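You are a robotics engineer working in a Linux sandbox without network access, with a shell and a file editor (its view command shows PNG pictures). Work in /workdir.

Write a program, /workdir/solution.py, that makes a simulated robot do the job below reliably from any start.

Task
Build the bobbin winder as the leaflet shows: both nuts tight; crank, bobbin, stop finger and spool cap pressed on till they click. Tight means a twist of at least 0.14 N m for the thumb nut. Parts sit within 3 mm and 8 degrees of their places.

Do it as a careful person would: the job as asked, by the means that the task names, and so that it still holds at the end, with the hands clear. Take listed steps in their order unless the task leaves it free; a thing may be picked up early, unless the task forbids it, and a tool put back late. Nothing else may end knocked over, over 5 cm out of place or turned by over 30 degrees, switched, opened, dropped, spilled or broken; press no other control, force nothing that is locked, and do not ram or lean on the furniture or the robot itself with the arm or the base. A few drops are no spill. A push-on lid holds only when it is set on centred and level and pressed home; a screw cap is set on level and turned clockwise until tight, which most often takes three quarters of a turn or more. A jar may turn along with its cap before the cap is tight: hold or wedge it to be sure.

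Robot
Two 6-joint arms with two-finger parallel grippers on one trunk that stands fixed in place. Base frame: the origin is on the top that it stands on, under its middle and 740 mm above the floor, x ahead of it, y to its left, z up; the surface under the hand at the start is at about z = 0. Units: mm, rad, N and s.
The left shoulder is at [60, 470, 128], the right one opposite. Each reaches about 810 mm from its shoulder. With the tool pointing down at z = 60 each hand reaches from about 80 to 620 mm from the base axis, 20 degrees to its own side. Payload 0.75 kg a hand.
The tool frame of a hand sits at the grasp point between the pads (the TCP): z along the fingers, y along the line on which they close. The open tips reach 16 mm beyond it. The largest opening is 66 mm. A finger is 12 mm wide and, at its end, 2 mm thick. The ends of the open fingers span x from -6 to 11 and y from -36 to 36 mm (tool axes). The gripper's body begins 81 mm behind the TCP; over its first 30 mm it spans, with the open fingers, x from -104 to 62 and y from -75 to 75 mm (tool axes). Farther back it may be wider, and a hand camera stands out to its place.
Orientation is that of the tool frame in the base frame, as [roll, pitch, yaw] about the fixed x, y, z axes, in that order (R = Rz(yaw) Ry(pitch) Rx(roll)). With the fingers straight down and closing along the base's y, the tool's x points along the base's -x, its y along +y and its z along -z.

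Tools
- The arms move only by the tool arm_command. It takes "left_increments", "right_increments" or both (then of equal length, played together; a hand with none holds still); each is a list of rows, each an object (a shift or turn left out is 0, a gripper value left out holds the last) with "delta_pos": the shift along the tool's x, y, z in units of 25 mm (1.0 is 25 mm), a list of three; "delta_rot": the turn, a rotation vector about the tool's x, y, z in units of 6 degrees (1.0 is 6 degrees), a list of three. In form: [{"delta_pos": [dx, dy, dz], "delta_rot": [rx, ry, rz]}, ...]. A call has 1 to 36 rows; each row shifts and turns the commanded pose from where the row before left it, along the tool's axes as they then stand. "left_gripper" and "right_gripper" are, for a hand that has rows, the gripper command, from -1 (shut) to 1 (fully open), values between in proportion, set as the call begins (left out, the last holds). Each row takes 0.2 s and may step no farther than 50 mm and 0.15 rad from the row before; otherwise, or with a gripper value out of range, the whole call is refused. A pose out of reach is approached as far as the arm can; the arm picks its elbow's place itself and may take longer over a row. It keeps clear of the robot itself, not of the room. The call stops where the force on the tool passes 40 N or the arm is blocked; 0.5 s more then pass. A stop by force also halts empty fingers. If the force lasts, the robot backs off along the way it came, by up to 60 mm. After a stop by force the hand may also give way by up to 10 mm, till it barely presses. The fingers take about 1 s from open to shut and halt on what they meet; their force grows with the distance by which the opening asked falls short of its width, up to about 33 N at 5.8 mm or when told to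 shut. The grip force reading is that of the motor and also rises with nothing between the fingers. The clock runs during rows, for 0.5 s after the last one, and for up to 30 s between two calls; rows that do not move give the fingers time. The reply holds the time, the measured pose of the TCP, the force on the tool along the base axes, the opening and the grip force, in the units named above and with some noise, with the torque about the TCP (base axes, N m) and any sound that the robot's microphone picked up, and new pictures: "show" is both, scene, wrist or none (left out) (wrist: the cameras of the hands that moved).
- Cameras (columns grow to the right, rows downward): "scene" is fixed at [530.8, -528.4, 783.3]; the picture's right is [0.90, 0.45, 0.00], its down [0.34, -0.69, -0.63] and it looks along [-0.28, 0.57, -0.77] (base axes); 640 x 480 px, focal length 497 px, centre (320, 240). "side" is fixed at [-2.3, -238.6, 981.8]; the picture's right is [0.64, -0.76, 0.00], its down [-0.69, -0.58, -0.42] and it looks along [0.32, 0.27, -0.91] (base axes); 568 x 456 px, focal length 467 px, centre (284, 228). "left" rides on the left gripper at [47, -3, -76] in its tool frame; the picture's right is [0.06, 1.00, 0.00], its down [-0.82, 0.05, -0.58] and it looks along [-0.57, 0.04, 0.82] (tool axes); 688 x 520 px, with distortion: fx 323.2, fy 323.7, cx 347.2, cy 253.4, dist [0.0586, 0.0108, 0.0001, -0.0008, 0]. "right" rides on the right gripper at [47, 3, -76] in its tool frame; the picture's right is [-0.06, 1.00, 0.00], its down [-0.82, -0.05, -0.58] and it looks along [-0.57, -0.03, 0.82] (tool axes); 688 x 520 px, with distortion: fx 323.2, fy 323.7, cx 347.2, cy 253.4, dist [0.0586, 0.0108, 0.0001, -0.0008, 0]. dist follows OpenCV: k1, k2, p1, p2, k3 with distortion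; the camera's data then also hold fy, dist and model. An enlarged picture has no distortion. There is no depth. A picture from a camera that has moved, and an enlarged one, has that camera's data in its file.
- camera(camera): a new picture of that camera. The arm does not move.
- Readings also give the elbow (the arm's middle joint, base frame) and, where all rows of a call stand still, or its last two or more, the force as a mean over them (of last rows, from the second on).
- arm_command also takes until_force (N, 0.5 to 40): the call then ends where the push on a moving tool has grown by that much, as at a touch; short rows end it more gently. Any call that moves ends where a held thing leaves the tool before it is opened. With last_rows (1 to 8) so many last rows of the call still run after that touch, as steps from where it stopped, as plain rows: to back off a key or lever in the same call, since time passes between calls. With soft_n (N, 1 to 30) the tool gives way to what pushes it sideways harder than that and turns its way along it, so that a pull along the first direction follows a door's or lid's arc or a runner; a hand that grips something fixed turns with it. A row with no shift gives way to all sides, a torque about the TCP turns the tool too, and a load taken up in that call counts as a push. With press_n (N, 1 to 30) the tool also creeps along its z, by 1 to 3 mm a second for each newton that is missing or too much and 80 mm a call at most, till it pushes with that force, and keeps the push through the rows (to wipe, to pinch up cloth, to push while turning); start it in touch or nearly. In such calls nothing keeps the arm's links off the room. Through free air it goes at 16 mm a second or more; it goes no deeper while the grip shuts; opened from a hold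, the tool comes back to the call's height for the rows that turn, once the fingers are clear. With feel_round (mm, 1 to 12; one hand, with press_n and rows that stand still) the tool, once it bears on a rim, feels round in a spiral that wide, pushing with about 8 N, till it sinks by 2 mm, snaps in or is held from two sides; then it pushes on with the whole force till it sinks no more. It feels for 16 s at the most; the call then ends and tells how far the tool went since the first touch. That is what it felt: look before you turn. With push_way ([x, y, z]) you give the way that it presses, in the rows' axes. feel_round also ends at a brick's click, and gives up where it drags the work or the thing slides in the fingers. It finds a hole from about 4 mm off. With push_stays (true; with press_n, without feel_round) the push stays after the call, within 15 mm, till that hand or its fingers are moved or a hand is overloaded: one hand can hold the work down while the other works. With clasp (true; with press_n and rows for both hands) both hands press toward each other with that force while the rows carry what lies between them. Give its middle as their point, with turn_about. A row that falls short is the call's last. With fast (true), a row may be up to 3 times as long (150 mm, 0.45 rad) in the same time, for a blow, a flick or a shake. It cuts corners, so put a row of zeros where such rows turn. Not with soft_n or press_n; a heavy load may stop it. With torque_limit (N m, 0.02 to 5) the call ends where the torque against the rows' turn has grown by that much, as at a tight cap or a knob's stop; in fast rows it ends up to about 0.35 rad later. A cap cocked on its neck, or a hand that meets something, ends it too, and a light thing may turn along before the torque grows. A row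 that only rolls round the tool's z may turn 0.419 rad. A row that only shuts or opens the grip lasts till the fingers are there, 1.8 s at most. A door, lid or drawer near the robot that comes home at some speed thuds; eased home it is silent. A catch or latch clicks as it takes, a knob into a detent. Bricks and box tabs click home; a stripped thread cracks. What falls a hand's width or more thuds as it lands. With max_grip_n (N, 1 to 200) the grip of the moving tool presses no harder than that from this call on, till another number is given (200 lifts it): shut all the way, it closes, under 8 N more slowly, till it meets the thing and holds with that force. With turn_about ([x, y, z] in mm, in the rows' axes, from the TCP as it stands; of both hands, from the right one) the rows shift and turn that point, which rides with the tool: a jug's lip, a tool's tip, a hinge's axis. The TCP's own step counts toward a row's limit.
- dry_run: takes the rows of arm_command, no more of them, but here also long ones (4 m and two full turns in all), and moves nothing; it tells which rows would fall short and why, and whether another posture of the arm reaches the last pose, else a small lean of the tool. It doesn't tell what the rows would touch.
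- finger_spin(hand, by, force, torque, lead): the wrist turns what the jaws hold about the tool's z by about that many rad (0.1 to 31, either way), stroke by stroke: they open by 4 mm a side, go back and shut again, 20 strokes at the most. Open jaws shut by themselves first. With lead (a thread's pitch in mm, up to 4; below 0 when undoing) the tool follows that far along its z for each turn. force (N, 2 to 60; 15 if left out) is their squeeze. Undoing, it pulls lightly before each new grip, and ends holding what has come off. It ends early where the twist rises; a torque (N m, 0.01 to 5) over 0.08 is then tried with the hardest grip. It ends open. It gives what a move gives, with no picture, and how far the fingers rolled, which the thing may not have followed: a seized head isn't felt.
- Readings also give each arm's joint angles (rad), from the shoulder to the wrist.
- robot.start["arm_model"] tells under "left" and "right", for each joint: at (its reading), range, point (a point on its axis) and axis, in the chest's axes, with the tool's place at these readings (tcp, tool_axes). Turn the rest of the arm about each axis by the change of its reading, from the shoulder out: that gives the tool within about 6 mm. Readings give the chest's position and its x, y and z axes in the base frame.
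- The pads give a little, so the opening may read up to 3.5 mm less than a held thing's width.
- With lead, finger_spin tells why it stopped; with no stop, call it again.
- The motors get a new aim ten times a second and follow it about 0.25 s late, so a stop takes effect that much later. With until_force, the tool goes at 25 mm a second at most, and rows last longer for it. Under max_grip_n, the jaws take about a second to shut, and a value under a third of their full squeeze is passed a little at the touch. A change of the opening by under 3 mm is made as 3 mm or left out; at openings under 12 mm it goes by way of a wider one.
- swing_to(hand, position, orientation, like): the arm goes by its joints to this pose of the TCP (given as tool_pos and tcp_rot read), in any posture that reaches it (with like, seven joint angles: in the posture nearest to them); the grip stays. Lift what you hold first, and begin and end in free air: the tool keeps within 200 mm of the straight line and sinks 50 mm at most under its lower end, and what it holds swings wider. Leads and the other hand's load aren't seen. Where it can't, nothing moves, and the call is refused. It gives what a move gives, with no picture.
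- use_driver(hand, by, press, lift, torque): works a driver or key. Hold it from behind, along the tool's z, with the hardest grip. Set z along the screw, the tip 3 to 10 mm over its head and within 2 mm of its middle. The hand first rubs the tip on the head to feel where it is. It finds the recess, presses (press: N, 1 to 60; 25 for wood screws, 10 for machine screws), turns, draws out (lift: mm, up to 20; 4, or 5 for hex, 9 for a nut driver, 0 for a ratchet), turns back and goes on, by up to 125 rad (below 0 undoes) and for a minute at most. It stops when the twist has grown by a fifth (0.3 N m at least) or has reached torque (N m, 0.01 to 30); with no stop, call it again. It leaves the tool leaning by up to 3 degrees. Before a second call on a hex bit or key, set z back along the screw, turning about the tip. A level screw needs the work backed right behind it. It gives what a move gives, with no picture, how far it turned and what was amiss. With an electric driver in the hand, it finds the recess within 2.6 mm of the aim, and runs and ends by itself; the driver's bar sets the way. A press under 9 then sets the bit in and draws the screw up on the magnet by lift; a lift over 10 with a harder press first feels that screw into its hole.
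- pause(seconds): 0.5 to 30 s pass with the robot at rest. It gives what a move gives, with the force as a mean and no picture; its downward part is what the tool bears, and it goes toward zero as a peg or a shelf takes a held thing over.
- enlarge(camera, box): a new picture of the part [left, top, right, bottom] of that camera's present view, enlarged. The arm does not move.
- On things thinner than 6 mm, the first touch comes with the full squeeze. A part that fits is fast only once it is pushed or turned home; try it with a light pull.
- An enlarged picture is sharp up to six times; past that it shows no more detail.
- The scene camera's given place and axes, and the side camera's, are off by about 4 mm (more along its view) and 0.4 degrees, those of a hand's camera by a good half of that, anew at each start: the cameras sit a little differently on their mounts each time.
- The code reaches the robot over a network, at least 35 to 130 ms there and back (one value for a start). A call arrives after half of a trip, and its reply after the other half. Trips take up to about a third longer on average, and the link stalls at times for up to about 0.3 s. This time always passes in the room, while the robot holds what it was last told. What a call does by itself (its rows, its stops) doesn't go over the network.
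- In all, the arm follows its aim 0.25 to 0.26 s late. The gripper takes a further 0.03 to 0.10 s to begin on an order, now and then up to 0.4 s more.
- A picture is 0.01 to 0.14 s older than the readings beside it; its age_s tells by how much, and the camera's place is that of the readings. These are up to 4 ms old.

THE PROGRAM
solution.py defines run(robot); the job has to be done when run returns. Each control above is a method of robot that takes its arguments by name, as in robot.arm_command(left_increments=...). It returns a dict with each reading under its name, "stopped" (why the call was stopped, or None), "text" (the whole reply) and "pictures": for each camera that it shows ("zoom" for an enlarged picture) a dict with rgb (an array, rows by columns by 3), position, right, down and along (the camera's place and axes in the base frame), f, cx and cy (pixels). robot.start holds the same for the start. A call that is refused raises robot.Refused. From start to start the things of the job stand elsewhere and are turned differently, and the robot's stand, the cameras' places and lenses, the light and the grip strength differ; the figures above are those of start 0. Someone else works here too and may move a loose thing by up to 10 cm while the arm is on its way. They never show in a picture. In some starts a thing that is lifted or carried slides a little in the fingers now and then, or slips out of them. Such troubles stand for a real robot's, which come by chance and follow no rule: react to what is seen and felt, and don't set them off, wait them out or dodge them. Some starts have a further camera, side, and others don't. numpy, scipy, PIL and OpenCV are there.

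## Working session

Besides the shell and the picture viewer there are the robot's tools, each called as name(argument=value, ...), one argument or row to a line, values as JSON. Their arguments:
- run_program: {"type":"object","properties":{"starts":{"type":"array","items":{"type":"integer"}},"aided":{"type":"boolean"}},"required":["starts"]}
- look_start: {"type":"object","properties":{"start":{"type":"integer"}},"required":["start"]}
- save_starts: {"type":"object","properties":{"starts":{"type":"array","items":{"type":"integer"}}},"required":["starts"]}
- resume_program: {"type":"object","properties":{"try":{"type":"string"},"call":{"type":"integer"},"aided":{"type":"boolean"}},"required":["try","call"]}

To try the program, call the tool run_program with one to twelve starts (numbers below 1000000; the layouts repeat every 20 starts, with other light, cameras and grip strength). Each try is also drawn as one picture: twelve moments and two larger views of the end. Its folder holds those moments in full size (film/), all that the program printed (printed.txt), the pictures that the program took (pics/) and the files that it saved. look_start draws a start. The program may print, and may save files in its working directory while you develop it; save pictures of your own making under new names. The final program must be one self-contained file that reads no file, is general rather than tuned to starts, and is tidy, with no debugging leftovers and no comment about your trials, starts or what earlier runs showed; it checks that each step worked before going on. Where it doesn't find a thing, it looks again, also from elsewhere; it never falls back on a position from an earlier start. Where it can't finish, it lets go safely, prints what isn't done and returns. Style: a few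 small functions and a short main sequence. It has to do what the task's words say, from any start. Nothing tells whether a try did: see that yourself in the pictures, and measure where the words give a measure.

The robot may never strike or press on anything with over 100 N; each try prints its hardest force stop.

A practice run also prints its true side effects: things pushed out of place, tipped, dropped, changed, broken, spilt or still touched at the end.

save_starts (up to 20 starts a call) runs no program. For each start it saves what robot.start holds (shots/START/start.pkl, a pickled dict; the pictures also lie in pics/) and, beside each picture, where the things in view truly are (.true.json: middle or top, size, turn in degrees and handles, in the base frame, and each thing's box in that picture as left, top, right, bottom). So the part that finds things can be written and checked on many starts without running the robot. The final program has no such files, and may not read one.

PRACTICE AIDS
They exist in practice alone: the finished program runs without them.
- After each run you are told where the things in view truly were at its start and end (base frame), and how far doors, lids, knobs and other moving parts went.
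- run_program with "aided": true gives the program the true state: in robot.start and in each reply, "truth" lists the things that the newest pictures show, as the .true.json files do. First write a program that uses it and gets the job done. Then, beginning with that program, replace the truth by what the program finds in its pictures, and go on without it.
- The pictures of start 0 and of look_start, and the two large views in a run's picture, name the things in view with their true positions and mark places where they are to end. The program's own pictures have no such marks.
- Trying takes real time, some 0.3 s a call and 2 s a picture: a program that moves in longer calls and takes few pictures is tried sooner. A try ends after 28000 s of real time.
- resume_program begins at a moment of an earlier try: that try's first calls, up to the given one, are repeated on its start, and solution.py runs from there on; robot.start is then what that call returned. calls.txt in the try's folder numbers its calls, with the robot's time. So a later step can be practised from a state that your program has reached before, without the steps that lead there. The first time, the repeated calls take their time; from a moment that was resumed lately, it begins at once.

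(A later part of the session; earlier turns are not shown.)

```bash
cd /workdir && cat src/00_head.py src/10_geom.py src/20_shapes.py src/30_view.py src/40_parts.py
```

```text
"""Builds the bobbin winder in the order of its leaflet."""
from collections import namedtuple
from itertools import islice, product

import cv2
import numpy as np
from numpy.linalg import norm
from scipy.ndimage import gaussian_filter1d
from scipy.optimize import least_squares
from scipy.spatial.transform import Rotation

# ------------------------------------------------------------------ poses (4 x 4, mm)

UP = np.array([0.0, 0.0, 1.0])


def pose(at=(0, 0, 0), turn=(0, 0, 0)):
    """Pose from a position and a rotation vector or matrix."""
    T = np.eye(4)
    turn = np.asarray(turn, float)
    T[:3, :3] = turn if turn.ndim == 2 else cv2.Rodrigues(turn)[0]
    T[:3, 3] = at
    return T


def upright(x, y, z=0.0, yaw=0.0):
    return pose((x, y, z), (0, 0, yaw))


def lifted(T, height):
    return pose((0, 0, height)) @ T


def inv(T):
    return pose(-T[:3, :3].T @ T[:3, 3], T[:3, :3].T)


def apply(T, points):
    return np.asarray(points, float) @ T[:3, :3].T + T[:3, 3]


def rotvec(R):
    return Rotation.from_matrix(R[:3, :3]).as_rotvec()


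def nudged(T, step, pivot=None):
    """T shifted by step[:3] and turned by step[3:] about a pivot, in the outer frame."""
    pivot = T[:3, 3] if pivot is None else np.asarray(pivot, float)
    return pose(pivot + step[:3], step[3:]) @ pose(-pivot) @ T


def gap(A, B):
    """The step that nudges pose B onto pose A."""
    return np.r_[A[:3, 3] - B[:3, 3], rotvec(A[:3, :3] @ B[:3, :3].T)]


def yaw_of(T):
    return np.arctan2(T[1, 0], T[0, 0])


def tilt_of(T):
    return np.arccos(np.clip(T[2, 2], -1, 1))


def askew(T):
    """Whether a pose is neither upright nor upside down."""
    return abs(T[2, 2]) < 0.985


def wrap(angle):
    return (angle + np.pi) % (2 * np.pi) - np.pi


def unit(v):
    return v / np.maximum(norm(v, axis=-1, keepdims=True), 1e-9)
# ------------------------------------------------------------------ shapes

# A solid is a profile of (radius, height) swept round an upright axis, or round a rectangle
# of half sides hx, hy, in a frame of its own if it has one. A shape is a list of solids.
Solid = namedtuple("Solid", "profile x y hx hy frame", defaults=(0, 0, 0, 0, None))
CORNERS = [(1, 1), (-1, 1), (-1, -1), (1, -1)]


def block(x, y, hx, hy, foot, top):
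    return Solid([(0, foot), (0, top)], x, y, hx, hy)


def ring(solid, radius, spacing):
    """Points round a solid at a radius of its profile, and their outward normals."""
    points, normals = [], []
    for k, corner in enumerate(CORNERS):
        a, b = (np.multiply(c, (solid.hx, solid.hy)) for c in (corner, CORNERS[(k + 1) % 4]))
        bend, run = int(np.ceil(radius * np.pi / 2 / spacing)), int(norm(b - a) / spacing)
        angles = np.r_[k + (np.arange(bend) + 0.5) / max(bend, 1), np.full(run, k + 1)] * np.pi / 2
        along = np.r_[np.zeros(bend), (np.arange(run) + 0.5) / max(run, 1)]
        normals.append(np.c_[np.cos(angles), np.sin(angles)])
        points.append(a + np.outer(along, b - a) + radius * normals[-1])
    return np.vstack(points) + (solid.x, solid.y), np.vstack(normals)


def inward(solid, points):
    return points if solid.frame is None else apply(inv(solid.frame), points)


def rims(solid, eye, spacing, outline_only):
    """The level edges of a solid that face the eye, as rows of point and tangent."""
    profile = np.array(solid.profile, float)
    faces = unit(np.diff(profile, axis=0)[:, ::-1] * (1, -1))
    faces = np.vstack([(0, -1), faces, (0, 1) if faces[-1, 0] else (-1, 0)])
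    for (radius, z), below, above in zip(profile, faces, faces[1:]):
        xy, out = ring(solid, radius, spacing)
        points = np.c_[xy, np.full(len(xy), z)]
        sight = np.c_[((eye[:2] - xy) * out).sum(1), eye[2] - points[:, 2]]
        a, b = sight @ below > 0, sight @ above > 0
        convex = below[0] * above[1] > below[1] * above[0]
        seen = a ^ b if outline_only or below @ above > 0.77 else a | b if convex else a & b
        yield np.c_[points, -out[:, 1], out[:, 0], np.zeros(len(xy))][seen]


def flanks(solid, eye, spacing):
    """The rising edges of a solid as the eye sees them, as rows of point and tangent."""
    centre = np.array([solid.x, solid.y], float)
    to_eye = eye[:2] - centre
    for (r0, z0), (r1, z1) in zip(solid.profile, solid.profile[1:]):
        if z1 - z0 < 2:
            continue
        lines = []
        if solid.hx == 0:
            grazing = (r0 + (eye[2] - z0) * (r1 - r0) / (z1 - z0)) / max(norm(to_eye), 1e-6)
            if abs(grazing) < 1:
                angles = np.arctan2(to_eye[1], to_eye[0]) + np.arccos(grazing) * np.array([1, -1])
                lines = [(r0 * out, r1 * out) for out in np.c_[np.cos(angles), np.sin(angles)]]
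        elif r0 == 0:
            half = np.array([solid.hx, solid.hy])
            lines = [(half * c, half * c) for c in CORNERS if (to_eye * c > half).any()]
        for foot, top in lines:
            yield segment(np.r_[centre + foot, z0], np.r_[centre + top, z1], spacing)


def segment(a, b, spacing):
    count = max(int(norm(b - a) / spacing), 1)
    points = a + np.outer((np.arange(count) + 0.5) / count, b - a)
    return np.c_[points, np.tile(unit(b - a), (count, 1))]


def covered(shape, eye, points):
    """Which points the shape hides from the eye, all in the shape's frame."""
    hidden = np.zeros(len(points), bool)
    for solid in shape:
        start = inward(solid, points)
        start, sight = start - (solid.x, solid.y, 0), unit(inward(solid, eye) - start) + 1e-9
        for (r0, z0), (r1, z1) in zip(solid.profile, solid.profile[1:]):
            if z1 - z0 < 1:
                continue
            r = min(r0, r1) - 0.15
            spans = [(np.array([[z0 + 0.1], [z1 - 0.1]]) - start[:, 2]) / sight[:, 2]]
            if solid.hx:
                spans += [(np.array([[-h - r], [h + r]]) - start[:, i]) / sight[:, i]
                          for i, h in enumerate((solid.hx, solid.hy))]
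            else:
                a, b = (sight[:, :2] ** 2).sum(1), (start[:, :2] * sight[:, :2]).sum(1)
                root = np.sqrt(np.maximum(b * b - a * ((start[:, :2] ** 2).sum(1) - r * r), 0))
                spans.append(np.array([-b - root, -b + root]) / a)
            spans = np.sort(spans, axis=1)
            hidden |= spans[:, 1].min(0) > np.maximum(spans[:, 0].max(0), 0.2)
    return hidden


def contour(shape, eye, spacing):
    """The visible edges of a shape. A broad slab gives its outline alone and hides nothing."""
    slabs = [solid.hx > 30 and solid.hy > 30 for solid in shape]
    rows = []
    for solid, slab in zip(shape, slabs):
        own = inward(solid, eye)
        edges = [*rims(solid, own, spacing * (1 + slab), slab), *flanks(solid, own, spacing)]
        rows += edges if solid.frame is None else [moved(solid.frame, edge) for edge in edges]
    rows = np.vstack(rows)
    return rows[~covered([solid for solid, slab in zip(shape, slabs) if not slab], eye, rows[:, :3])]


def moved(T, rows):
    return np.c_[apply(T, rows[:, :3]), rows[:, 3:] @ T[:3, :3].T]


def shifted(shape, x, z):
    step = pose((x, 0, z))
    return [solid._replace(frame=step if solid.frame is None else step @ solid.frame) for solid in shape]


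def around(points, margin):
    return np.vstack([points + (margin * x, margin * y, 0) for x, y in CORNERS])


def cloud(shape, spacing=8):
    """Points on the rims of a shape."""
    found = []
    for solid in shape:
        for radius, z in solid.profile:
            points = np.insert(ring(solid, max(radius, 0.1), spacing)[0], 2, z, axis=1)
            found.append(points if solid.frame is None else apply(solid.frame, points))
    return np.vstack(found)
# ------------------------------------------------------------------ pictures


class View:
    """A picture with its camera. Its pose T may be replaced by a better estimate."""

    def __init__(self, picture):
        rgb = picture["rgb"].astype(np.float32)
        self.rgb = rgb * np.float32(150 / max(np.percentile(rgb[::4, ::4], 90), 1))
        axes = np.stack([picture[k] for k in ("right", "down", "along")], 1)
        self.T = pose(picture["position"], Rotation.from_matrix(axes).as_matrix())
        self.f = np.array([picture["f"], picture.get("fy", picture["f"])])
        self.centre = np.array([picture["cx"], picture["cy"]]) - 0.5
        self.dist = np.array(picture.get("dist", np.zeros(5)), float)
        self.size = np.array(rgb.shape[1::-1])
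        self.blind, self.grains = np.zeros(rgb.shape[:2], bool), {}

    @property
    def eye(self):
        return self.T[:3, 3]

    def pixels(self, points):
        local = apply(inv(self.T), points)
        u = np.clip(local[..., :2] / np.maximum(local[..., 2:], 1e-3), -3, 3)
        r2 = (u * u).sum(-1, keepdims=True)
        k1, k2, p1, p2 = self.dist[:4]
        skew = r2 * (p2, p1) + 2 * u * (u @ (p2, p1))[..., None]
        return self.centre + self.f * (u * (1 + k1 * r2 + k2 * r2 * r2) + skew)

    def rays(self, pixels):
        u = (np.asarray(pixels, float).reshape(-1, 1, 2) - self.centre) / self.f
        u = cv2.undistortPoints(u, np.eye(3), self.dist).reshape(-1, 2)
        return np.c_[u, np.ones(len(u))] @ self.T[:3, :3].T

    def on_level(self, pixels, z):
        rays = self.rays(pixels)
        return self.eye + rays * (z - self.eye[2]) / np.minimum(rays[:, 2:], -1e-3)

    def sees(self, points, margin=3):
        pixels = self.pixels(points)
        inside = ((pixels > margin) & (pixels < self.size - 1 - margin)).all(-1)
        col, row = np.moveaxis(np.clip(pixels, 0, self.size - 1).round().astype(int), -1, 0)
        return inside & ~self.blind[row, col]

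    def sample(self, image, pixels):
        pixels = np.asarray(pixels, np.float32)
        return cv2.remap(image, pixels[..., 0], pixels[..., 1], cv2.INTER_LINEAR,
                         borderMode=cv2.BORDER_REPLICATE)

    def edges(self, shape, T, spacing, others=()):
        """The edges of a shape at pose T that this picture shows, past the other shapes."""
        rows = moved(T, contour(shape, apply(inv(T), self.eye), spacing))
        rows = rows[self.sees(rows[:, :3])]
        for other, at in others:
            rows = rows[~covered(other, apply(inv(at), self.eye), apply(inv(at), rows[:, :3]))]
        return rows

    def across(self, rows):
        """The pixels of edge points, and the edge's normal at each."""
        pixels = self.pixels(rows[:, :3])
        along = unit(self.pixels(rows[:, :3] + 0.1 * rows[:, 3:]) - pixels)
        return pixels, along[:, ::-1] * (1, -1)

    def steps(self, pixels, normals, reach, blur):
        """Colour steps along each normal: their distances in pixels and their weights."""
        offsets = np.arange(-reach - 3 * blur, reach + 3 * blur, 0.5 * blur)
        lines = pixels[:, None] + offsets[:, None] * normals[:, None]
        aside = blur * normals[:, None, ::-1] * (1, -1)
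        colours = sum(self.sample(self.rgb, lines + k * aside) for k in (-1, 0, 1)) / 3
        slope = 2 * norm(gaussian_filter1d(colours, 1.6, axis=1, order=1), axis=2)
        a, b, c = slope[:, :-2], slope[:, 1:-1], slope[:, 2:]
        peak = (b > a) & (b >= c) & (b > 2)
        exact = offsets[1:-1] + peak * 0.25 * blur * (a - c) / np.minimum(a - 2 * b + c, -1e-6)
        return exact, peak * b * b / (b * b + 36) * np.sqrt(b / (slope.max(1)[:, None] + 1e-6))

    def grain(self, shrink):
        """The way that edges run in the shrunk picture, as cosine and sine of the doubled angle."""
        if shrink not in self.grains:
            rgb = cv2.resize(self.rgb, None, fx=1 / shrink, fy=1 / shrink, interpolation=cv2.INTER_AREA)
            rgb = cv2.GaussianBlur(rgb, (0, 0), 0.7)
            gx, gy = cv2.Sobel(rgb, -1, 1, 0) / 8, cv2.Sobel(rgb, -1, 0, 1) / 8
            xx, xy, yy = (gx * gx).sum(2), (gx * gy).sum(2), (gy * gy).sum(2)
            self.grains[shrink] = np.dstack([xx - yy, 2 * xy]) / (xx + yy + 16)[..., None]
        return self.grains[shrink]

    def search(self, rows, shifts, step):
        """How well the edges match for each of the shifts, which lie a step apart."""
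        pixels, normals = self.across(rows)
        slope = np.stack([self.pixels(rows[:, :3] + e) - pixels for e in np.eye(3)])
        shrink = max(int(step * norm(slope[:2], axis=2).mean() / 1.5), 1)
        found = self.sample(self.grain(shrink), (pixels + np.tensordot(shifts, slope, 1) + 0.5) / shrink - 0.5)
        ways = np.c_[normals[:, 0] ** 2 - normals[:, 1] ** 2, 2 * normals[:, 0] * normals[:, 1]]
        return (found * ways).sum(2).mean(1)


Fit = namedtuple("Fit", "T share count spread")
EVIDENCE = 60  # the most independent edge points that one picture counts for


def leeway(shift, turn=0.0):
    """The steps that a fit may take, in mm and degrees along and about the axes."""
    return np.diag(np.r_[np.broadcast_to(shift, 3), np.radians(np.broadcast_to(turn, 3))])


def fit_edges(views, edges, T, free, scales=(2, 1, 0.5, 0.25), pivot=None):
    """Moves pose T till edges(view, T) lie on colour steps. The columns of free are the likely
    steps about the pivot, and scales the search widths in mm. Gives the pose, the share and
    count of edge points that found a step, and the covariance of the step."""
    pivot = T[:3, 3] if pivot is None else pivot
    start, total, found = T, np.zeros(free.shape[1]), np.zeros(0)
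    weight = np.eye(len(total))
    for scale in scales:
        terms = []
        for view in views:
            rows = edges(view, T)
            if len(rows) < 4:
                continue
            pixels, normals = view.across(rows)
            pull = np.stack([((view.pixels(rows[:, :3] + 0.01 * e) - pixels) * normals).sum(1)
                             for e in np.eye(3)], 1) / 0.01
            slope = np.c_[pull, np.cross(rows[:, :3] - pivot, pull)] @ free
            width = max(scale * np.median(norm(pull, axis=1)), 0.7)
            offsets, strength = view.steps(pixels, normals, 3 * width, max(1, width / 4))
            terms.append((slope / width, offsets / width, strength, min(1, EVIDENCE / len(rows))))
        if not terms:
            break
        step = np.zeros(len(total))
        for _ in range(8):
            weight, drive, found = np.eye(len(total)), -total, []
            for slope, offsets, strength, worth in terms:
                match = strength * np.exp(-0.5 * (offsets - (slope @ step)[:, None]) ** 2)
                match /= match.sum(1, keepdims=True) + 0.1
                found.append(match.sum(1))
                weight = weight + worth * slope.T @ (slope * found[-1][:, None])
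                drive = drive + worth * slope.T @ (match * offsets).sum(1)
            step = np.linalg.solve(weight, drive)
        total, found = total + step, np.concatenate(found)
        T = nudged(start, free @ total, pivot)
    share = found.mean() if len(found) else 0.0
    return Fit(T, share, found.sum(), free @ np.linalg.solve(weight, free.T))


def best_match(views, edges, guesses, reach, step=0.8, axes=np.eye(3)[:2]):
    """The guess and its shift along two axes with which the edges match best, and that match."""
    span = np.arange(-reach, reach + step / 2, step)
    shifts = np.stack(np.meshgrid(span, span), -1).reshape(-1, 2) @ axes
    best = guesses[0], 0.0
    for T in guesses:
        seen = [(view, edges(view, T)) for view in views]
        scores = sum(len(rows) * view.search(rows[::len(rows) // 250 + 1], shifts, step)
                     for view, rows in seen if len(rows)) / (sum(len(rows) for _, rows in seen) + 8)
        if np.max(scores) > best[1]:
            best = pose(shifts[scores.argmax()]) @ T, scores.max()
    return best

# ------------------------------------------------------------------ the kit, in the base's frame

PLAIN, RED, YELLOW, BLUE, DARK = 1, 2, 4, 8, 16
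ROW, DECK = -14.0, 16.0  # of the row of shafts, and the height of the base's top
STUDS, WIND = (-90.0, 52.0), 2.7
TIGHT = 0.18, 0.22  # N m: a nut has to take the first twist twice, or the second once
WHEEL_Y, IDLER_Y, SPINDLE_Y = -45.0, -1.5, 23.9
POST, SOCKET, BOSS = (22.0, 23.9), (32.0, 62.1), (18.0, 95.1)


def peg(y, collar, collar_top, radius, top):
    return Solid([(collar, 16), (collar, collar_top), (radius, collar_top), (radius, top - 1.5),
                  (radius - 1, top)], ROW, y)


BASE = [Solid([(12.3, 0), (14.3, 2), (14.3, 13.9), (12.2, 16)], 0, 0, 37.6, 110.6),
        *(peg(y, 7, 34.4, 3, 53) for y in STUDS),
        peg(WHEEL_Y, 5.7, 18, 3, 34), peg(IDLER_Y, 5.7, 18, 3, 43), peg(SPINDLE_Y, 4.7, 18, 2, 32),
        Solid([(5, 16), (5, 50), (2.5, 50), (2.5, 57), (1.5, 58)], *POST),
        block(*SOCKET, 7.3, 7.3, 16, 30), block(*SOCKET, 3.45, 3.45, 29.99, 30),
        Solid([(11, 16), (11, 30), (3.25, 30)], *BOSS)]


class Part:
    """A part of the kit. Its frame is at the foot of its hole. It ends at seat, and first meets
    its mate at the height entry. The fingers pinch it at that height, where it is that wide,
    with one of the yaws (any, if it is round). T is where it lies, if that is known, and misses
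    are the places where it was gone for in vain. arm is the arm that works on it, and held its
    pose in that hand since it was taken up."""

    def __init__(self, name, shape, paints, seat, entry, pinch, width, yaws=(), force=200, clicks=False):
        self.name, self.shape, self.paints = name, shape, paints
        self.seat, self.entry, self.pinch, self.width = upright(*seat), entry, pinch, width
        self.yaws, self.force, self.clicks = yaws, force, clicks
        self.points, self.lead = cloud(shape, 4), entry - seat[2]
        self.top = seat[2] + self.points[:, 2].max()
        self.stands_alone = name not in ("thread guide", "spool pin")
        self.T = self.last = self.rest = self.arm = self.hold = self.held = self.plan = None
        self.touched = self.fallen = self.free = self.fitted = False
        self.moves = self.setbacks = 0
        self.misses = []

    def place(self, T):
        self.T = T

    def lose(self, near):
        """It is not where it was. Its rest may have been moved with it, unless that was tried."""
        if self.rest and self.last is not None and norm(near - self.last) < 15:
            self.rest = None
        if self.rest:
            self.rest.place(None)
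        self.T, self.last = None, near

    @property
    def face(self):
        """The opening and the height with which the fingertips bear on its top."""
        (_, before), (radius, z) = self.shape[0].profile[-2:]
        return (0, self.top - self.seat[2, 3]) if z > before else (2 * radius + 3, before)

    def lowest(self, T):
        return apply(T, self.points)[:, 2].min()

    def grounded(self, T):
        """T, shifted so that the part rests on the table at the origin."""
        return pose((*-T[:2, 3], -self.lowest(T))) @ T

    def reversed(self, T):
        """The pose in which it takes the same room as at T, but upside down."""
        return T @ pose((0, 0, self.points[:, 2].max()), (np.pi, 0, 0))

    @property
    def lying(self):
        return int(tilt_of(self.T) > 0.8)


class Rest:
    """A stand for parts, each at a distance x from its middle and a height z."""

    paints, touched, misses = PLAIN | RED | YELLOW | DARK, False, ()

    def __init__(self, name, shape, *loads):
        self.name, self.shape, self.loads, self.T = name, shape, loads, None
        for part, _, _ in loads:
            part.rest = self

    def laden(self):
        return self.shape + [solid for part, x, z in self.loads if part.rest
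                             for solid in shifted(part.shape, x, z)]

    def place(self, T):
        self.T = T
        for part, x, z in self.loads:
            if part.rest:
                part.T = T if T is None else T @ pose((x, 0, z))


def middle_of(shape, T):
    return apply(T, cloud(shape)).mean(0)


def missed(thing, place):
    return sum(norm(place - miss) < 20 for miss in thing.misses)


def turned(*profile):
    return [Solid(profile)]


def holes(z, *places):
    return [Solid([(radius, z - 0.01), (radius, z)], x) for x, radius in places]


ALONG, ACROSS = (0, np.pi), (np.pi / 2, -np.pi / 2)
WHEEL = turned((27, 0), (27, 11.4), (26.5, 11.9), (7, 11.9), (7, 39), (6, 40), (4, 40), (4, 47), (3, 48))
WHEEL += holes(11.95, (0, 21), (0, 23))
HUB = turned((14.6, 0.1), (14.6, 1.6), (14.1, 2.1), (11, 2.1), (11, 12.5), (10, 14), (3.28, 14))
HUB += holes(0.1, (0, 4.2))
TYRE = turned((15.9, 0.2), (15.9, 8.4), (15.3, 9), (12, 9), (11, 8))
SPINDLE = turned((9.05, 0.1), (9.05, 13.8), (4, 13.8), (4, 31.5), (3.5, 32), (2.87, 32), (2.87, 43.8), (1.7, 45))
PLATE = [block(0, 0, 85, 13.9, 0, 8), *holes(8, (71, 3.8), (26, 7.8), (-17.5, 3.8), (-42.9, 4.8), (-71, 3.8))]
NUT = turned((6.8, 0.7), (6.8, 4.8), (10.95, 4.8), (10.95, 12.4), (10.35, 13), (3.3, 13)) + holes(0.7, (0, 3.7))
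BOBBIN = turned((10.35, 0.2), (10.35, 1.8), (9.25, 2.6), (9.25, 9.2), (10.35, 10), (10.35, 11.5), (9.85, 12),
                (4.1, 12), (2.85, 10.8))
CRANK = [*turned((8.97, 0.5), (8.97, 11.5), (4.26, 11.5)), block(24, 0, 16, 4.6, 0.8, 6.6),
         Solid([(4, 6.6), (7.1, 12.5), (7.1, 25.5), (4.4, 29)], 33.1)]
STOP = [*turned((7, 0.3), (7, 10.5), (6.5, 11), (2.73, 11)), block(15, 0, 8.7, 2.86, 0.4, 8.6)]
EYE = [(5.3 + 1.1 * np.sin(angle), -1.1 * np.cos(angle)) for angle in np.arange(12) * np.pi / 6]
GUIDE = [block(0, 0, 3.04, 3.04, 0, 35.5), Solid(EYE, frame=pose((0, 0, 41), (0, -np.pi / 2, 0)))]
PIN = turned((2, 0), (3, 1), (3, 80.5), (2, 82))
FELT = turned((17, 0), (17, 4), (3.6, 4))
SPOOL = turned((15, 0), (15, 2), (14, 2), (14, 50), (15, 50), (15, 52), (4.3, 52), (3.4, 51))
CAP = turned((16, 0.4), (16, 2.5), (9.6, 2.5), (9.6, 11.5), (9.1, 12), (3.25, 12)) + holes(0.4, (0, 3.7))
PIN_REST = [block(0, 0, 75.3, 22, 0, 8), block(0, 0, 7.7, 7.7, 8, 22), Solid([(9, 8), (9, 22)], 52.3),
            Solid([(7, 8), (7, 18), (2.55, 18), (2.55, 26.5)], -52.3)]
PLATE_REST = [block(-55, 0, 6, 25, 0, 12), block(55, 0, 6, 25, 0, 12), block(0, 0, 49, 6, 0, 4)]


def kit():
    """The parts in the order of the leaflet."""
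    right = -np.pi / 2
    return [Part("drive wheel", WHEEL, RED | PLAIN | YELLOW, (ROW, WHEEL_Y, 18), 34, 27, 14),
            Part("idler hub", HUB, YELLOW, (ROW, IDLER_Y, 18), 43, 12, 22),
            Part("rubber tyre", TYRE, DARK | PLAIN, (ROW, IDLER_Y, 20.6), 32, 7.5, 32, force=4),
            Part("spindle", SPINDLE, PLAIN, (ROW, SPINDLE_Y, 18), 32, 8, 18),
            Part("bridge plate", PLATE, PLAIN, (ROW, -19, 34.4, right), 58, 4, 28, ALONG),
            *(Part("thumb nut", NUT, YELLOW, (ROW, y, 42.4), 53, 10, 22) for y in STUDS),
            Part("bobbin", BOBBIN, PLAIN | DARK, (ROW, SPINDLE_Y, 50), 63, 5.5, 21, clicks=True),
            Part("crank", CRANK, DARK | PLAIN | RED | YELLOW, (ROW, WHEEL_Y, 58, right), 66, 7, 18, ALONG, clicks=True),
            Part("stop finger", STOP, BLUE, (*POST, 50, np.pi), 58, 7, 14, ALONG, clicks=True),
            Part("thread guide", GUIDE, YELLOW | PLAIN, (*SOCKET, 16, right), 30, 27, 6, ACROSS),
            Part("spool pin", PIN, PLAIN, (*BOSS, 16), 30, 55, 6),
            Part("felt pad", FELT, RED, (*BOSS, 30), 98, 2, 34, force=4),
            Part("thread spool", SPOOL, BLUE | PLAIN | DARK, (*BOSS, 34), 98, 41, 30),
            Part("spool cap", CAP, YELLOW, (*BOSS, 87), 98, 10, 19.2, clicks=True)]
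```

```bash
cd /workdir && cat src/50_arm.py src/55_bench.py src/60_calib.py
```

```text
# ------------------------------------------------------------------ the arms

JOINTS = [0, 1, 3, 4, 5, 6]
STIFFNESS = np.array([43, 265, 227, 10, 37, 10])  # of the joints, in proportion
DOWN = np.diag([-1.0, 1.0, -1.0])
TIP = np.array([2.7, 0.0, 16.2])
# A finger's corners with the hand shut: near and far at the tip, far and near at the root, and
# outside at the tip.
FINGER = np.array([(7.4, 0, 16.3), (-2, -0.1, 16.1), (-18.3, 4.6, -29), (15.6, 19.1, -21.9),
                   (7.9, 3.1, 15.1)])


class Trouble(Exception):
    """A step did not work, and may be tried again."""


class Failure(Exception):
    """The job cannot be finished."""


def hand_at(tip, yaw, lean=0.0, roll=0.0):
    """The hand's pose with its fingertips at a point. At yaw 0 its camera looks along x; a
    positive lean points the fingers back, a positive roll to the left."""
    turn = Rotation.from_euler("ZXY", (yaw, roll, lean)).as_matrix()
    return pose(tip, turn @ DOWN) @ pose(-TIP)


def fingers(width):
    return [(FINGER + (0, width / 2, 0)) * (1, side, 1) for side in (1, -1)]


def row(T, step):
    """The row of a command that nudges the hand on from T."""
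    shift, turn = step.reshape(2, 3) @ T[:3, :3]
    return {"delta_pos": (shift / 25).tolist(), "delta_rot": (turn / np.radians(6)).tolist()}


class Arm:
    """One arm. q holds its true joint angles, aim the angles that the robot was last told, and
    root the step from where the robot reckons the arm to stand to where it does."""

    def __init__(self, robot, side):
        start, model = robot.start, robot.start["arm_model"][side]
        chest = pose(start["chest position"], np.transpose(start["chest axes"]))
        self.robot, self.side, self.sign = robot, side, 1 if side == "left" else -1
        self.zero, self.limits = np.array(model["at"])[JOINTS], np.array(model["range"])[JOINTS]
        self.points = apply(chest, model["point"])[JOINTS]
        self.axes = unit(np.array(model["axis"])[JOINTS] @ chest[:3, :3].T)
        tool_axes = Rotation.from_matrix(np.transpose(model["tool_axes"])).as_matrix()
        self.tool = chest @ pose(model["tcp"], tool_axes)
        self.shoulder, self.spin = self.points[1], np.sign(self.axes[5] @ self.tool[:3, 2])
        self.offsets, self.trim, self.read = np.zeros(6), np.zeros((2, 6)), self.zero
        self.root, self.clicked, self.adrift = np.eye(4), False, False
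        self.note(start)
        self.aim = self.read
        view = View(start["pictures"][side])
        self.given_mount = inv(self.hand) @ view.T
        self.mount = self.find_mount(view)

    def chain(self, q):
        """The hand's pose at these angles, and its step for each joint's turn."""
        T, points, axes = self.root, [], []
        for point, axis, angle in zip(self.points, self.axes, q - self.zero):
            points.append(apply(T, point))
            axes.append(T[:3, :3] @ axis)
            turn = cv2.Rodrigues(axis * angle)[0]
            T = T @ pose(point - turn @ point, turn)
        T = T @ self.tool
        return T, np.c_[np.cross(axes, T[:3, 3] - points), axes].T

    def solve(self, T, q):
        """The angles near q that bring the hand to T, or as near as they can."""
        lever = np.array([1, 1, 1, 200, 200, 200])
        for _ in range(25):
            now, slope = self.chain(q)
            miss, slope = gap(T, now) * lever, slope * lever[:, None]
            if np.abs(miss).max() < 0.01:
                break
            step = np.linalg.solve(slope.T @ slope + 4 * np.eye(6), slope.T @ miss)
            q = q + step * min(1, 0.4 / np.abs(step).max())
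        return q

    def posture(self, T):
        """The elbow-up angles for a pose, or None where it is out of easy reach."""
        was, out = self.tool[:2, 3] - self.shoulder[:2], apply(T, (0, 0, -200))[:2] - self.shoulder[:2]
        swing = wrap(np.arctan2(out[1], out[0]) - np.arctan2(was[1], was[0])) * self.axes[0, 2]
        q = np.array([wrap(self.zero[0] + swing), 0.2, 1.3, 0, 1.6, 0])
        q[5] = wrap(yaw_of(T) - yaw_of(self.chain(q)[0])) * self.axes[5, 2]
        q = self.solve(T, q)
        q[5] = wrap(q[5])
        free = np.minimum(q - self.limits[:, 0], self.limits[:, 1] - q).min() > 0.1
        easy = q[1] > -0.6 and q[2] > 0.3 and q[4] > 0.3 and abs(q[3]) < 1.5
        return q if free and easy and norm(gap(T, self.chain(q)[0])) < 0.1 else None

    @property
    def q(self):
        return self.read + self.offsets

    @property
    def hand(self):
        return self.chain(self.q)[0]

    @property
    def tips(self):
        return apply(self.hand, TIP)

    @property
    def parked(self):
        return self.hand[1, 3] * self.sign > 350 and self.hand[2, 3] > 150

    def note(self, reply):
        """Takes in the readings of a reply."""
        self.reply, self.width = reply, reply[f"{self.side}_width"]
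        self.force = np.array(reply[f"{self.side}_ft_force"])
        self.twist = reply[f"{self.side}_ft_torque"][2]
        self.clicked |= any(sound in reply.get("text", "") for sound in ("snap", "click"))
        turn = Rotation.from_euler("xyz", reply[f"{self.side}_tcp_rot"]).as_matrix()
        self.read = self.solve(self.root @ pose(reply[f"{self.side}_tool_pos"], turn),
                               np.array(reply[f"{self.side}_joint angles"])[JOINTS])
        if "out of reach" in reply.get("text", ""):
            self.aim, self.adrift = self.read - self.lag(self.q, 0), True
            log('   SHORT', self.robot.n, [l for l in reply['text'].split('\n') if 'out of reach' in l])  #dev
        if reply.get("stopped"):
            self.aim = self.read

    def sync(self):
        """Tells the robot afresh, in free air, where the hand is to be."""
        aim = self.read - self.lag(self.q, 0)
        T = inv(self.root) @ self.chain(aim)[0]
        self.note(self.robot.swing_to(
            hand=self.side, position=T[:3, 3].tolist(), like=np.insert(aim, 2, 0).tolist(),
            orientation=Rotation.from_matrix(T[:3, :3]).as_euler("xyz").tolist()))
        self.aim, self.adrift = aim, False

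    def lag(self, q, way):
        """How far friction and weight keep each joint from its aim as it moves up or down."""
        reach = norm(apply(self.chain(q)[0], (0, 0, -100))[:2] - self.shoulder[:2])
        rising, falling = self.trim + 1e-3 * np.array([[-3, 2, -2, -3.5, -3, -3.5],
                                                       [3, 0.08 * reach, 12, 3.5, 4, 3.5]])
        return (rising + falling) / 2 + way * (rising - falling) / 2

    def follow(self, path, free=True, **options):
        """Drives the joints along a path, each led by its lag. Long free moves teach the lag."""
        aims, last, way, run = [], self.q, np.zeros(6), np.zeros(6)
        for q in path:
            step = np.where(np.abs(q - last) > 1e-3, q - last, 0)
            run = np.where(step * way < 0, 0, run) + np.abs(step)
            way, last = np.where(step, np.sign(step), way), last + step
            for to in [q] if aims else [self.q, q]:
                aims.append(np.where(way, to - self.offsets - self.lag(to, way), self.aim))
        self.send(aims, **options)
        if free and self.adrift:
            self.sync()
        elif free:
            miss = np.clip(self.q - path[-1], -0.01, 0.01) * (run > 0.015)
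            self.trim += miss * (0.25 + 0.15 * np.array([way, -way]))

    def rest(self, **options):
        """Eases the shoulder and the elbow, so that the hand stays where it is."""
        eased = self.read - self.lag(self.q, 0)
        self.send([np.r_[self.aim[0], eased[1:3], self.aim[3:]]], **options)

    def hover(self, T, point, height, tolerance):
        """Comes to rest at a height from which the shoulder alone brings a point of the hand to
        its place at T. The joints stick and slip, so each is run up anew till it stops right."""
        q = self.solve(T, self.q)
        arc = np.eye(6)[1] / self.chain(q)[1][2, 1]
        self.follow([q + arc * (height + above) for above in (8, 8, 5, 2, 0)])
        self.rest()
        runs, tried = np.array([0.011, 0, 0, 0, 0.024, 0.014]), np.zeros(6, bool)
        for _ in range(12):
            hand, slope = self.chain(self.q)
            slope[:3] += np.cross(slope[3:].T, hand[:3, :3] @ point).T
            slope = slope[[0, 1, 2, 5]] * [[1], [1], [1], [50]] * [1, 1, 0, 0, 1, 1]
            miss = np.r_[apply(T, point) - apply(hand, point), 50 * gap(T, hand)[5]]
            step = np.linalg.solve(slope.T @ slope + np.diag([400, 400, 1, 1, 900, 100]), slope.T @ miss)
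            step *= min(1, 0.03 / max(np.abs(step).max(), 1e-9))
            off = (norm(slope * step, axis=0) > tolerance) & (runs > 0)
            VERBOSE and log('      hover z %.1f' % (hand[2, 3] - T[2, 3]), (norm(slope, axis=0) * step)[[0, 4, 5]])  #dev
            if not off.any():
                return
            aim = np.where(tried, self.aim + 0.6 * step, self.read + step - self.lag(self.q, 1))
            aim, tried = np.where(off, aim, self.aim), tried | off
            self.send([aim - share * runs * off for share in (1, 1, 0.5, 0.2, 0)])

    def sink(self, z, slack=0.8, firmest=5):
        """Lowers the hand by the shoulder alone to a height, and tells whether it got there.
        Where something holds it up, its aim goes at most firmest mm beyond it."""
        arc = np.eye(6)[1] / self.chain(self.q)[1][2, 1]
        beyond = 0
        while self.hand[2, 3] > z + slack and beyond < firmest:
            was = self.hand[2, 3]
            step = min(was - z + beyond, firmest + 3 - 1.5 * min(beyond, 2))
            start = np.where(arc, self.read - self.lag(self.q, 1), self.aim)
            self.send([start - arc * step * share for share in (0.2, 0.5, 0.8, 1, 1)])
            beyond = max(step - (was - self.hand[2, 3]), beyond + 0.5 * (was - self.hand[2, 3] < 0.5))
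            VERBOSE and log('      sink left %.1f beyond %.1f' % (self.hand[2, 3] - z, beyond), self.force)  #dev
        return self.hand[2, 3] <= z + slack

    def press(self, force):
        """Pushes straight down, ever harder, till it hears a click or pushes with that force."""
        slope = self.chain(self.q)[1]
        rise = slope[2] + np.cross(slope[3:].T, self.tips - self.hand[:3, 3])[:, 2]
        way = rise / STIFFNESS / (rise @ (rise / STIFFNESS))
        for _ in range(10):
            step = np.clip((force - self.force[2]) / 3.5, 1.5, 9)
            self.send([self.aim - way * step * share for share in (0.3, 0.6, 1, 1, 1)], may_stop=True)
            log('      press z %.1f' % apply(self.hand, TIP)[2], self.force, (self.read - self.aim) * 1e3, self.width)  #dev
            if self.clicked or self.reply["stopped"] or self.force[2] > force:
                return

    def send(self, aims, may_stop=False, **options):
        """Sends the aims as rows, in as many calls as they need."""
        rows, last = [], self.chain(self.aim)[0]
        for T in (self.chain(aim)[0] for aim in aims):
            step = gap(T, last)
            count = int(max(norm(step[:3]) / 48, norm(step[3:]) / 0.145)) + 1
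            for _ in range(count):
                rows.append(row(last, step / count))
                last = nudged(last, step / count)
        self.aim = aims[-1]
        for first in range(0, len(rows), 36):
            self.note(self.robot.arm_command(
                **{f"{self.side}_increments": rows[first:first + 36]}, **options))
            if self.reply["stopped"] and not may_stop:
                raise Trouble(self.reply["stopped"])

    def admits(self, T):
        """Whether the robot lets the hand come to T, and a little nearer to its own shoulder."""
        inward = (self.shoulder - T[:3, 3]) * (1, 1, 0)
        if norm(inward) > 260:
            return True
        q = self.solve(pose(6 * unit(inward)) @ T, self.posture(T)) - self.offsets
        poses = [self.chain(self.aim + share * (q - self.aim))[0] for share in np.linspace(0, 1, 5)]
        rows = [row(a, gap(b, a)) for a, b in zip(poses, poses[1:])]
        return "body" not in self.robot.dry_run(**{f"{self.side}_increments": rows})["text"]

    def line(self, q, T, pace=30):
        """Angles that take the hand from q straight to T."""
        start, end = self.chain(q)[0], self.posture(T)
        if end is None:
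            end = self.solve(T, q)
            if norm(gap(T, self.chain(end)[0])) > 2 or np.abs(end - q).max() > 0.6:
                raise Trouble("out of reach")
        count = int(max(norm(T[:3, 3] - start[:3, 3]) / pace, np.abs(end - q).max() / 0.12)) + 1
        path = [q]
        for share in np.arange(1, count + 1) / count:
            turn = self.chain(q + share * (end - q))[0][:3, :3]
            path.append(self.solve(pose(start[:3, 3] + share * (T - start)[:3, 3], turn), path[-1]))
        return path[1:]

    def go(self, *poses, pace=30, **options):
        path = [self.q]
        for T in poses:
            path += self.line(path[-1], T, pace)
        self.follow(path[1:], **options)

    def rise(self, height, pace=6):
        """Lifts the hand straight up, as far as the arm allows."""
        path = [self.q]
        for share in np.linspace(0, 1, int(abs(height) / pace) + 2)[1:]:
            q = self.solve(lifted(self.hand, share * height), path[-1])
            path.append(q if q[1] > -0.9 and q[2] > 0.15 else path[-1])
        self.follow(path[1:], free=False)

    def grip(self, width, force=200):
        self.send([self.aim], max_grip_n=force, **{f"{self.side}_gripper": width / 33 - 1})

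    @property
    def wrist(self):
        """How far the wrist is turned clockwise, as the hand sees it."""
        return self.spin * self.q[5]

    def roll(self, angle, pace=0.4, **options):
        """Turns the wrist alone, and tells whether it was stopped."""
        count = int(abs(angle) / pace) + 1
        rows = [{"delta_rot": [0, 0, angle / count / np.radians(6)]}] * count
        self.aim = self.aim + np.eye(6)[5] * self.spin * angle
        self.note(self.robot.arm_command(**{f"{self.side}_increments": rows}, **options))
        return bool(self.reply["stopped"])

    def find_mount(self, view):
        """The camera's true pose in the hand, from where it sees the fingers."""
        view.T = self.given_mount
        rows = np.vstack([segment(corners[a], corners[b], 1.5)[1:-1]
                          for corners in fingers(self.width) for a, b in ((0, 1), (1, 2), (4, 3))])
        fit = fit_edges([view], lambda _, T: moved(T, rows), np.eye(4), leeway(4, 0.2),
                        (4, 3, 2, 1, 0.5, 0.3), view.eye)
        return inv(fit.T) @ view.T

    def view(self, picture):
        """A picture of this hand's camera, blind where the fingers are."""
        view, blind = View(picture), np.zeros(picture["rgb"].shape[:2], np.uint8)
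        self.read = self.solve(self.root @ view.T @ inv(self.given_mount), self.read)
        view.T = self.mount
        for (near, far, far_root, root, outer), side in zip(fingers(self.width), (60, -60)):
            corners = [far, near, outer, root, root + (1, side, 0), far_root + (0, side, -25),
                       1.45 * far_root - 0.45 * far]
            rim = np.linspace(corners, np.roll(corners, -1, 0), 6, axis=1).reshape(-1, 3)
            cv2.fillPoly(blind, [view.pixels(rim).round().astype(np.int32)], 1)
        view.blind = cv2.dilate(blind, np.ones((int(view.f[0] / 130) * 2 + 3,) * 2)) > 0
        view.T = self.hand @ self.mount
        return view

    def look(self):
        self.rest(show="wrist")
        return self.view(self.reply["pictures"][self.side])

    def zoom(self, view, points):
        """An enlarged picture of the part of a wide view that holds these points."""
        pixels = np.clip(view.pixels(points), 0, view.size)
        low, high = pixels.min(0), pixels.max(0)
        size = view.size * np.clip(((high - low + 24) / view.size).max(), 1 / 6, 0.9)
        corner = np.clip((low + high - size) / 2, 0, view.size - size)
        box = np.r_[corner, corner + size].astype(int).tolist()
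        return self.view(self.robot.enlarge(camera=self.side, box=box)["pictures"]["zoom"])

    def viewpoint(self, target, distance, *turn):
        """The pose from which the camera has a point in the clear upper part of its picture."""
        T = hand_at((0, 0, 0), *turn)
        return pose(target - apply(T @ self.mount, distance * unit(np.array([0, -0.45, 1])))) @ T

# ------------------------------------------------------------------ keeping clear of things

FIXTURES = [Solid([(51, 0), (51, 48), (47, 48), (47, 65), (34, 65), (34, 85)]), block(0, 0, 28, 28, 0, 105),
            *(Solid([(28, 0), (28, z + 20)], 24 - 0.3 * z) for z in range(100, 520, 20)),
            *(Solid([(108, 0), (108, 22), (72, 22), (72, 90), (45, 90), (45, 500)], 60, y)
              for y in (470, -470))]
LEAFLET = [block(89 + z / 4, 0, 89 - z / 4, 212, 0, z + 14) for z in range(0, 266, 14)]
# Layers of the gripper's body: back, front, half width, place along the tool, points across.
BODY = [(42, 68, 14, -64, 4), (-28, 40, 75, -78, 12), (-28, 40, 75, -108, 3), (-110, -28, 26, -95, 10),
        (-110, 38, 26, -138, 3), (-38, 38, 38, -180, 2), (-38, 38, 38, -230, 2)]
CELL, GRID_FROM, GRID_SIZE = 2, np.array([-300, -800]), (600, 800)


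def hand_cloud(width):
    """Points on the fingers and on the underside of the gripper's body."""
    z = np.r_[16:-22:-3, -22:-81:-8]
    far, near, inner, outer = (np.interp(-z, (-16, 22, 48), ends) for ends in
                               ((-2, -16, -30), (8, 16, 33), (0, 4, 5), (3, 19, 26)))
    finger = np.vstack([np.c_[x, y + width / 2, z] for x in np.linspace(far, near, 4) for y in (inner, outer)])
    body = [(x, y, z) for back, front, half, z, count in BODY
            for x in np.linspace(back, front, count) for y in np.linspace(-half, half, 2 * count)]
    return np.vstack([finger, finger * (1, -1, 1), body])


class Relief:
    """How high things stand on the table, each widened by a margin, which may be negative."""

    def __init__(self, things, margin):
        patches = []
        for shape, T in things:
            for solid in shape:
                for span in zip(solid.profile, solid.profile[1:]):
                    points = apply(T, cloud([solid._replace(profile=span)], 4 + 30 * (solid.hx > 30)))
                    cells = ((points[:, 1::-1] - GRID_FROM[::-1]) / CELL).round().astype(np.int32)
                    patches.append((points[:, 2].max(), cv2.convexHull(cells)))
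        grid = np.zeros(GRID_SIZE, np.float32)
        for top, hull in sorted(patches, key=lambda patch: patch[0]):
            cv2.fillConvexPoly(grid, hull, float(top))
        disc = cv2.getStructuringElement(cv2.MORPH_ELLIPSE, (2 * int(abs(margin) / CELL) + 1,) * 2)
        self.grid = (cv2.erode if margin < 0 else cv2.dilate)(grid, disc)

    def depth(self, points):
        """How far the points would have to rise to be clear."""
        cells = np.clip(((points[:, :2] - GRID_FROM) / CELL).round(), 0, np.subtract(GRID_SIZE, 1))
        return (self.grid[tuple(cells.astype(int).T)] - points[:, 2]).max()


def within_reach(arm, T):
    """T, shifted toward or away from the shoulder where the arm could not get there."""
    wrist = apply(T, (0, 0, -200)) - arm.shoulder
    out = norm(wrist[:2])
    limits = min(0.95 * wrist[2], 260), np.sqrt(max(598 ** 2 - wrist[2] ** 2, 0))
    return pose(np.r_[wrist[:2] * (np.clip(out, *limits) / out - 1), 0]) @ T


def route(arm, stops, relief, points, headroom):
    """Poses along straight lines through the stops, raised over what stands in the way."""
    path = [arm.q]
    for T in stops:
        path += arm.line(path[-1], T, 12)
    poses = [arm.chain(q)[0] for q in path]
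    level = np.array([T[2, 3] for T in poses])
    need = level + [max(relief.depth(apply(T, points)) + headroom, 0) for T in poses]
    need = np.where(need > level, need, 0)
    need = np.maximum(level, np.maximum(need, np.maximum(np.r_[need[1:], 0], np.r_[0, need[:-1]])))
    need = np.minimum(np.maximum.accumulate(need), np.maximum.accumulate(need[::-1])[::-1])
    return path, [pose((0, 0, rise)) @ T for T, rise in zip(poses, need - level)], need.max()


def best_route(arm, T, things, points):
    """The lowest route to T, straight or by the middle of the arm's side, with all the margin it can have."""
    vias = [pose((250, 230 * arm.sign, 76), turn[:3, :3]) for turn in (arm.hand, T)]
    vias = [via for via in vias if arm.posture(via) is not None]
    for margin in (12, 6, 0):
        relief = Relief(things, margin)
        ways = [route(arm, [T], relief, points, 14)]
        if ways[0][2] > max(T[2, 3], arm.hand[2, 3], 190) + 10:
            ways += [route(arm, [via, T], relief, points, 14) for via in vias]
        seeds, poses, top = min(ways, key=lambda way: way[2])
        if top < max(T[2, 3] + 50, arm.hand[2, 3] + 50, 300):
            return seeds, poses
    raise Trouble("no way there")


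def travel(arm, T, things, load=np.zeros((0, 3)), **options):
    """Takes the hand to T, over or round the things. load holds points in the hand's frame."""
    seeds, poses = best_route(arm, T, things, np.vstack([hand_cloud(arm.width), load]))
    poses = [arm.hand] + [within_reach(arm, raised) for raised in poses] + [T]
    seeds = [seeds[0]] + seeds + [seeds[-1]]
    steps = [gap(b, a) for a, b in zip(poses, poses[1:])]
    clock = np.r_[0, np.cumsum([max(norm(s[:3]) / 25, norm(s[3:]) / 0.12, 1e-6) for s in steps])]
    path = []
    for tick in np.linspace(0, clock[-1], int(clock[-1]) + 2)[1:]:
        k = min(np.searchsorted(clock, tick), len(steps)) - 1
        share = (tick - clock[k]) / (clock[k + 1] - clock[k])
        path.append(arm.solve(nudged(poses[k], share * steps[k]), seeds[k]))
    arm.follow(path, **options)

# ------------------------------------------------------------------ learning the arms' errors

# Of the six joints' readings, and of the place and tilt of the arm's foot.
LIKELY_ERRORS = np.array([0.025, 0.012, 0.015, 0.06, 0.035, 0.04, 5, 3, 0.7, 0.003, 0.003])


def tints(view):
    """The picture's colours as shares of the table's colour."""
    rgb = cv2.GaussianBlur(view.rgb, (0, 0), 0.8)
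    some = rgb[::4, ::4][~view.blind[::4, ::4]]
    light = some.sum(1)
    return rgb / np.median(some[light > 0.75 * np.percentile(light, 70)], axis=0)


def spot_base(view):
    """A first pose of the base from its green patch, or None."""
    r, g, b = np.moveaxis(tints(view), -1, 0)
    green = ((g > 1.2 * r + 0.01) & (g > 0.92 * b) & (g < 0.8) & ~view.blind).astype(np.uint8)
    patches = [view.on_level(c[:, 0], 14)[:, :2].astype(np.float32)
               for c in cv2.findContours(green, cv2.RETR_EXTERNAL, cv2.CHAIN_APPROX_NONE)[0]]
    patches = [p for p in patches if 60 < p[:, 0].mean() < 460 and abs(p[:, 1].mean()) < 300]
    patch = max(patches, key=cv2.contourArea, default=None)
    if patch is None or cv2.contourArea(patch) < 4000:
        return None
    centre, size, angle = cv2.minAreaRect(patch)
    return upright(*centre, 0, (np.radians(angle) + np.pi / 2 * (size[0] < size[1])) % np.pi - np.pi / 2)


def bare_base(view, T):
    return view.edges(BASE, T, 1)


def fit_base(view, guesses, scales, edges=bare_base):
    """The best fit of the base to a view whose camera may be far off."""
    fits = []
    for T in guesses:
        T = fit_edges([view], lambda v, T: v.edges(BASE[:1], T, 2), T, leeway(10, 4), scales, view.eye).T
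        fits.append(fit_edges([view], edges, T, leeway(5, 2), (2, 1.5, 1, 0.5, 0.3), view.eye))
    return max(fits, key=lambda fit: fit.share)


def reconcile(arms, sights, base):
    """Sets the arms' errors so that all sights agree on one base, and gives its pose."""
    def placed(p):
        for arm, errors in zip(arms, p[3:].reshape(2, -1) * LIKELY_ERRORS):
            arm.offsets = errors[:6]
            arm.root = nudged(np.eye(4), np.r_[errors[6:], 0], arm.shoulder)
        return upright(p[0], p[1], 0, p[2])

    def misses(p):
        T = placed(p)
        return np.concatenate([p[3:]] + [weight @ gap(arm.chain(read + arm.offsets)[0] @ arm.mount, T @ seen)
                                         for arm, read, seen, weight in sights])

    start = np.r_[base[:2, 3], yaw_of(base), np.zeros(2 * len(LIKELY_ERRORS))]
    return placed(least_squares(misses, start, x_scale="jac", loss="soft_l1", f_scale=2).x)


def sight_of(arm, view, fit):
    """What a view of the base tells about the arm. The view is then in the base's frame."""
    view.T, spread = inv(fit.T) @ view.T, fit.spread + leeway(0.5, 0.1) ** 2
    SIGHTS.append((arm.side, arm.read, view.T, fit.spread, fit.share, arm.mount))  #dev
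    return arm, arm.read, view.T, np.linalg.cholesky(np.linalg.inv(spread)).T


def find_leaflet(views):
    """The pose of the leaflet behind the base, and how well its border matches there."""
    corners = np.array([(133, -210, 266), (0, -210, 0), (0, 210, 0), (133, 210, 266)], float)
    border = np.vstack([segment(a, b, 6) for a, b in zip(corners, corners[1:])])

    def edges(view, T):
        rows = moved(T, border)
        return rows[view.sees(rows[:, :3])]

    guesses = [upright(x, y, 0, yaw) for x in (230, 260, 290) for y in range(-90, 91, 30)
               for yaw in np.linspace(-0.1, 0.1, 11)]
    return best_match(views, edges, guesses, 15, 3)


UNKNOWN = [(FIXTURES + [block(250, 0, 400, 700, 0, 95)], np.eye(4))]


def park(arm, things=UNKNOWN):
    arm.sync()
    travel(arm, hand_at((300, 380 * arm.sign, 170), 0), things)


def first_sight(arm, edges=bare_base, least=0.68):
    """Looks for the base from high above till its whole shape fits."""
    spots = [(250, 0), (150, 0), (350, 0), (250, 120 * arm.sign)] * 3
    target, yaw = spots.pop(0), 0.0
    for _ in range(10):
        arm.go(arm.viewpoint(np.r_[target, 16], 340, yaw, 0.1, -0.4 * arm.sign))
        view = arm.look()
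        guess = spot_base(view)
        if guess is not None:
            fit = fit_base(view, [guess, guess @ upright(0, 0, 0, np.pi)], (6, 4, 3), edges)
            if fit.share > least:
                return view, fit
        if guess is None or norm(guess[:2, 3] - target) < 15:
            target = spots.pop(0)
        else:
            target, yaw = guess[:2, 3], yaw_of(guess)
    raise Failure("the base was not found")


def calibrate(arms):
    """Finds the base and the leaflet, and by looking from several postures the arms' errors."""
    sights, leaflets = [], []
    for arm in arms:
        view, fit = first_sight(arm)
        sights.append(sight_of(arm, view, fit))
        views, base = [view], reconcile(arms, sights, fit.T)
        for distance, yaw, lean, roll in ((210, 0, -0.1, 0.1), (230, 0.9, -0.45, 0), (290, 1.6, -0.55, 0),
                                          (220, 1.2, 0, 0), (220, -0.5, -0.1, 0.3), (200, 0.2, 0.1, 0)):
            T = arm.viewpoint(apply(base, (0, 0, 16)), distance, -yaw * arm.sign, lean, -roll * arm.sign)
            if arm.posture(T) is not None:
                arm.go(T)
                view = arm.look()
                fit = fit_base(view, [base], (4, 3))
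                if fit.share > 0.68:
                    sights.append(sight_of(arm, view, fit))
                    views.append(view)
                    base = reconcile(arms, sights, base)
        leaflets.append(find_leaflet(views))
        park(arm)
    return base, base @ max(leaflets, key=lambda found: found[1])[0]
```

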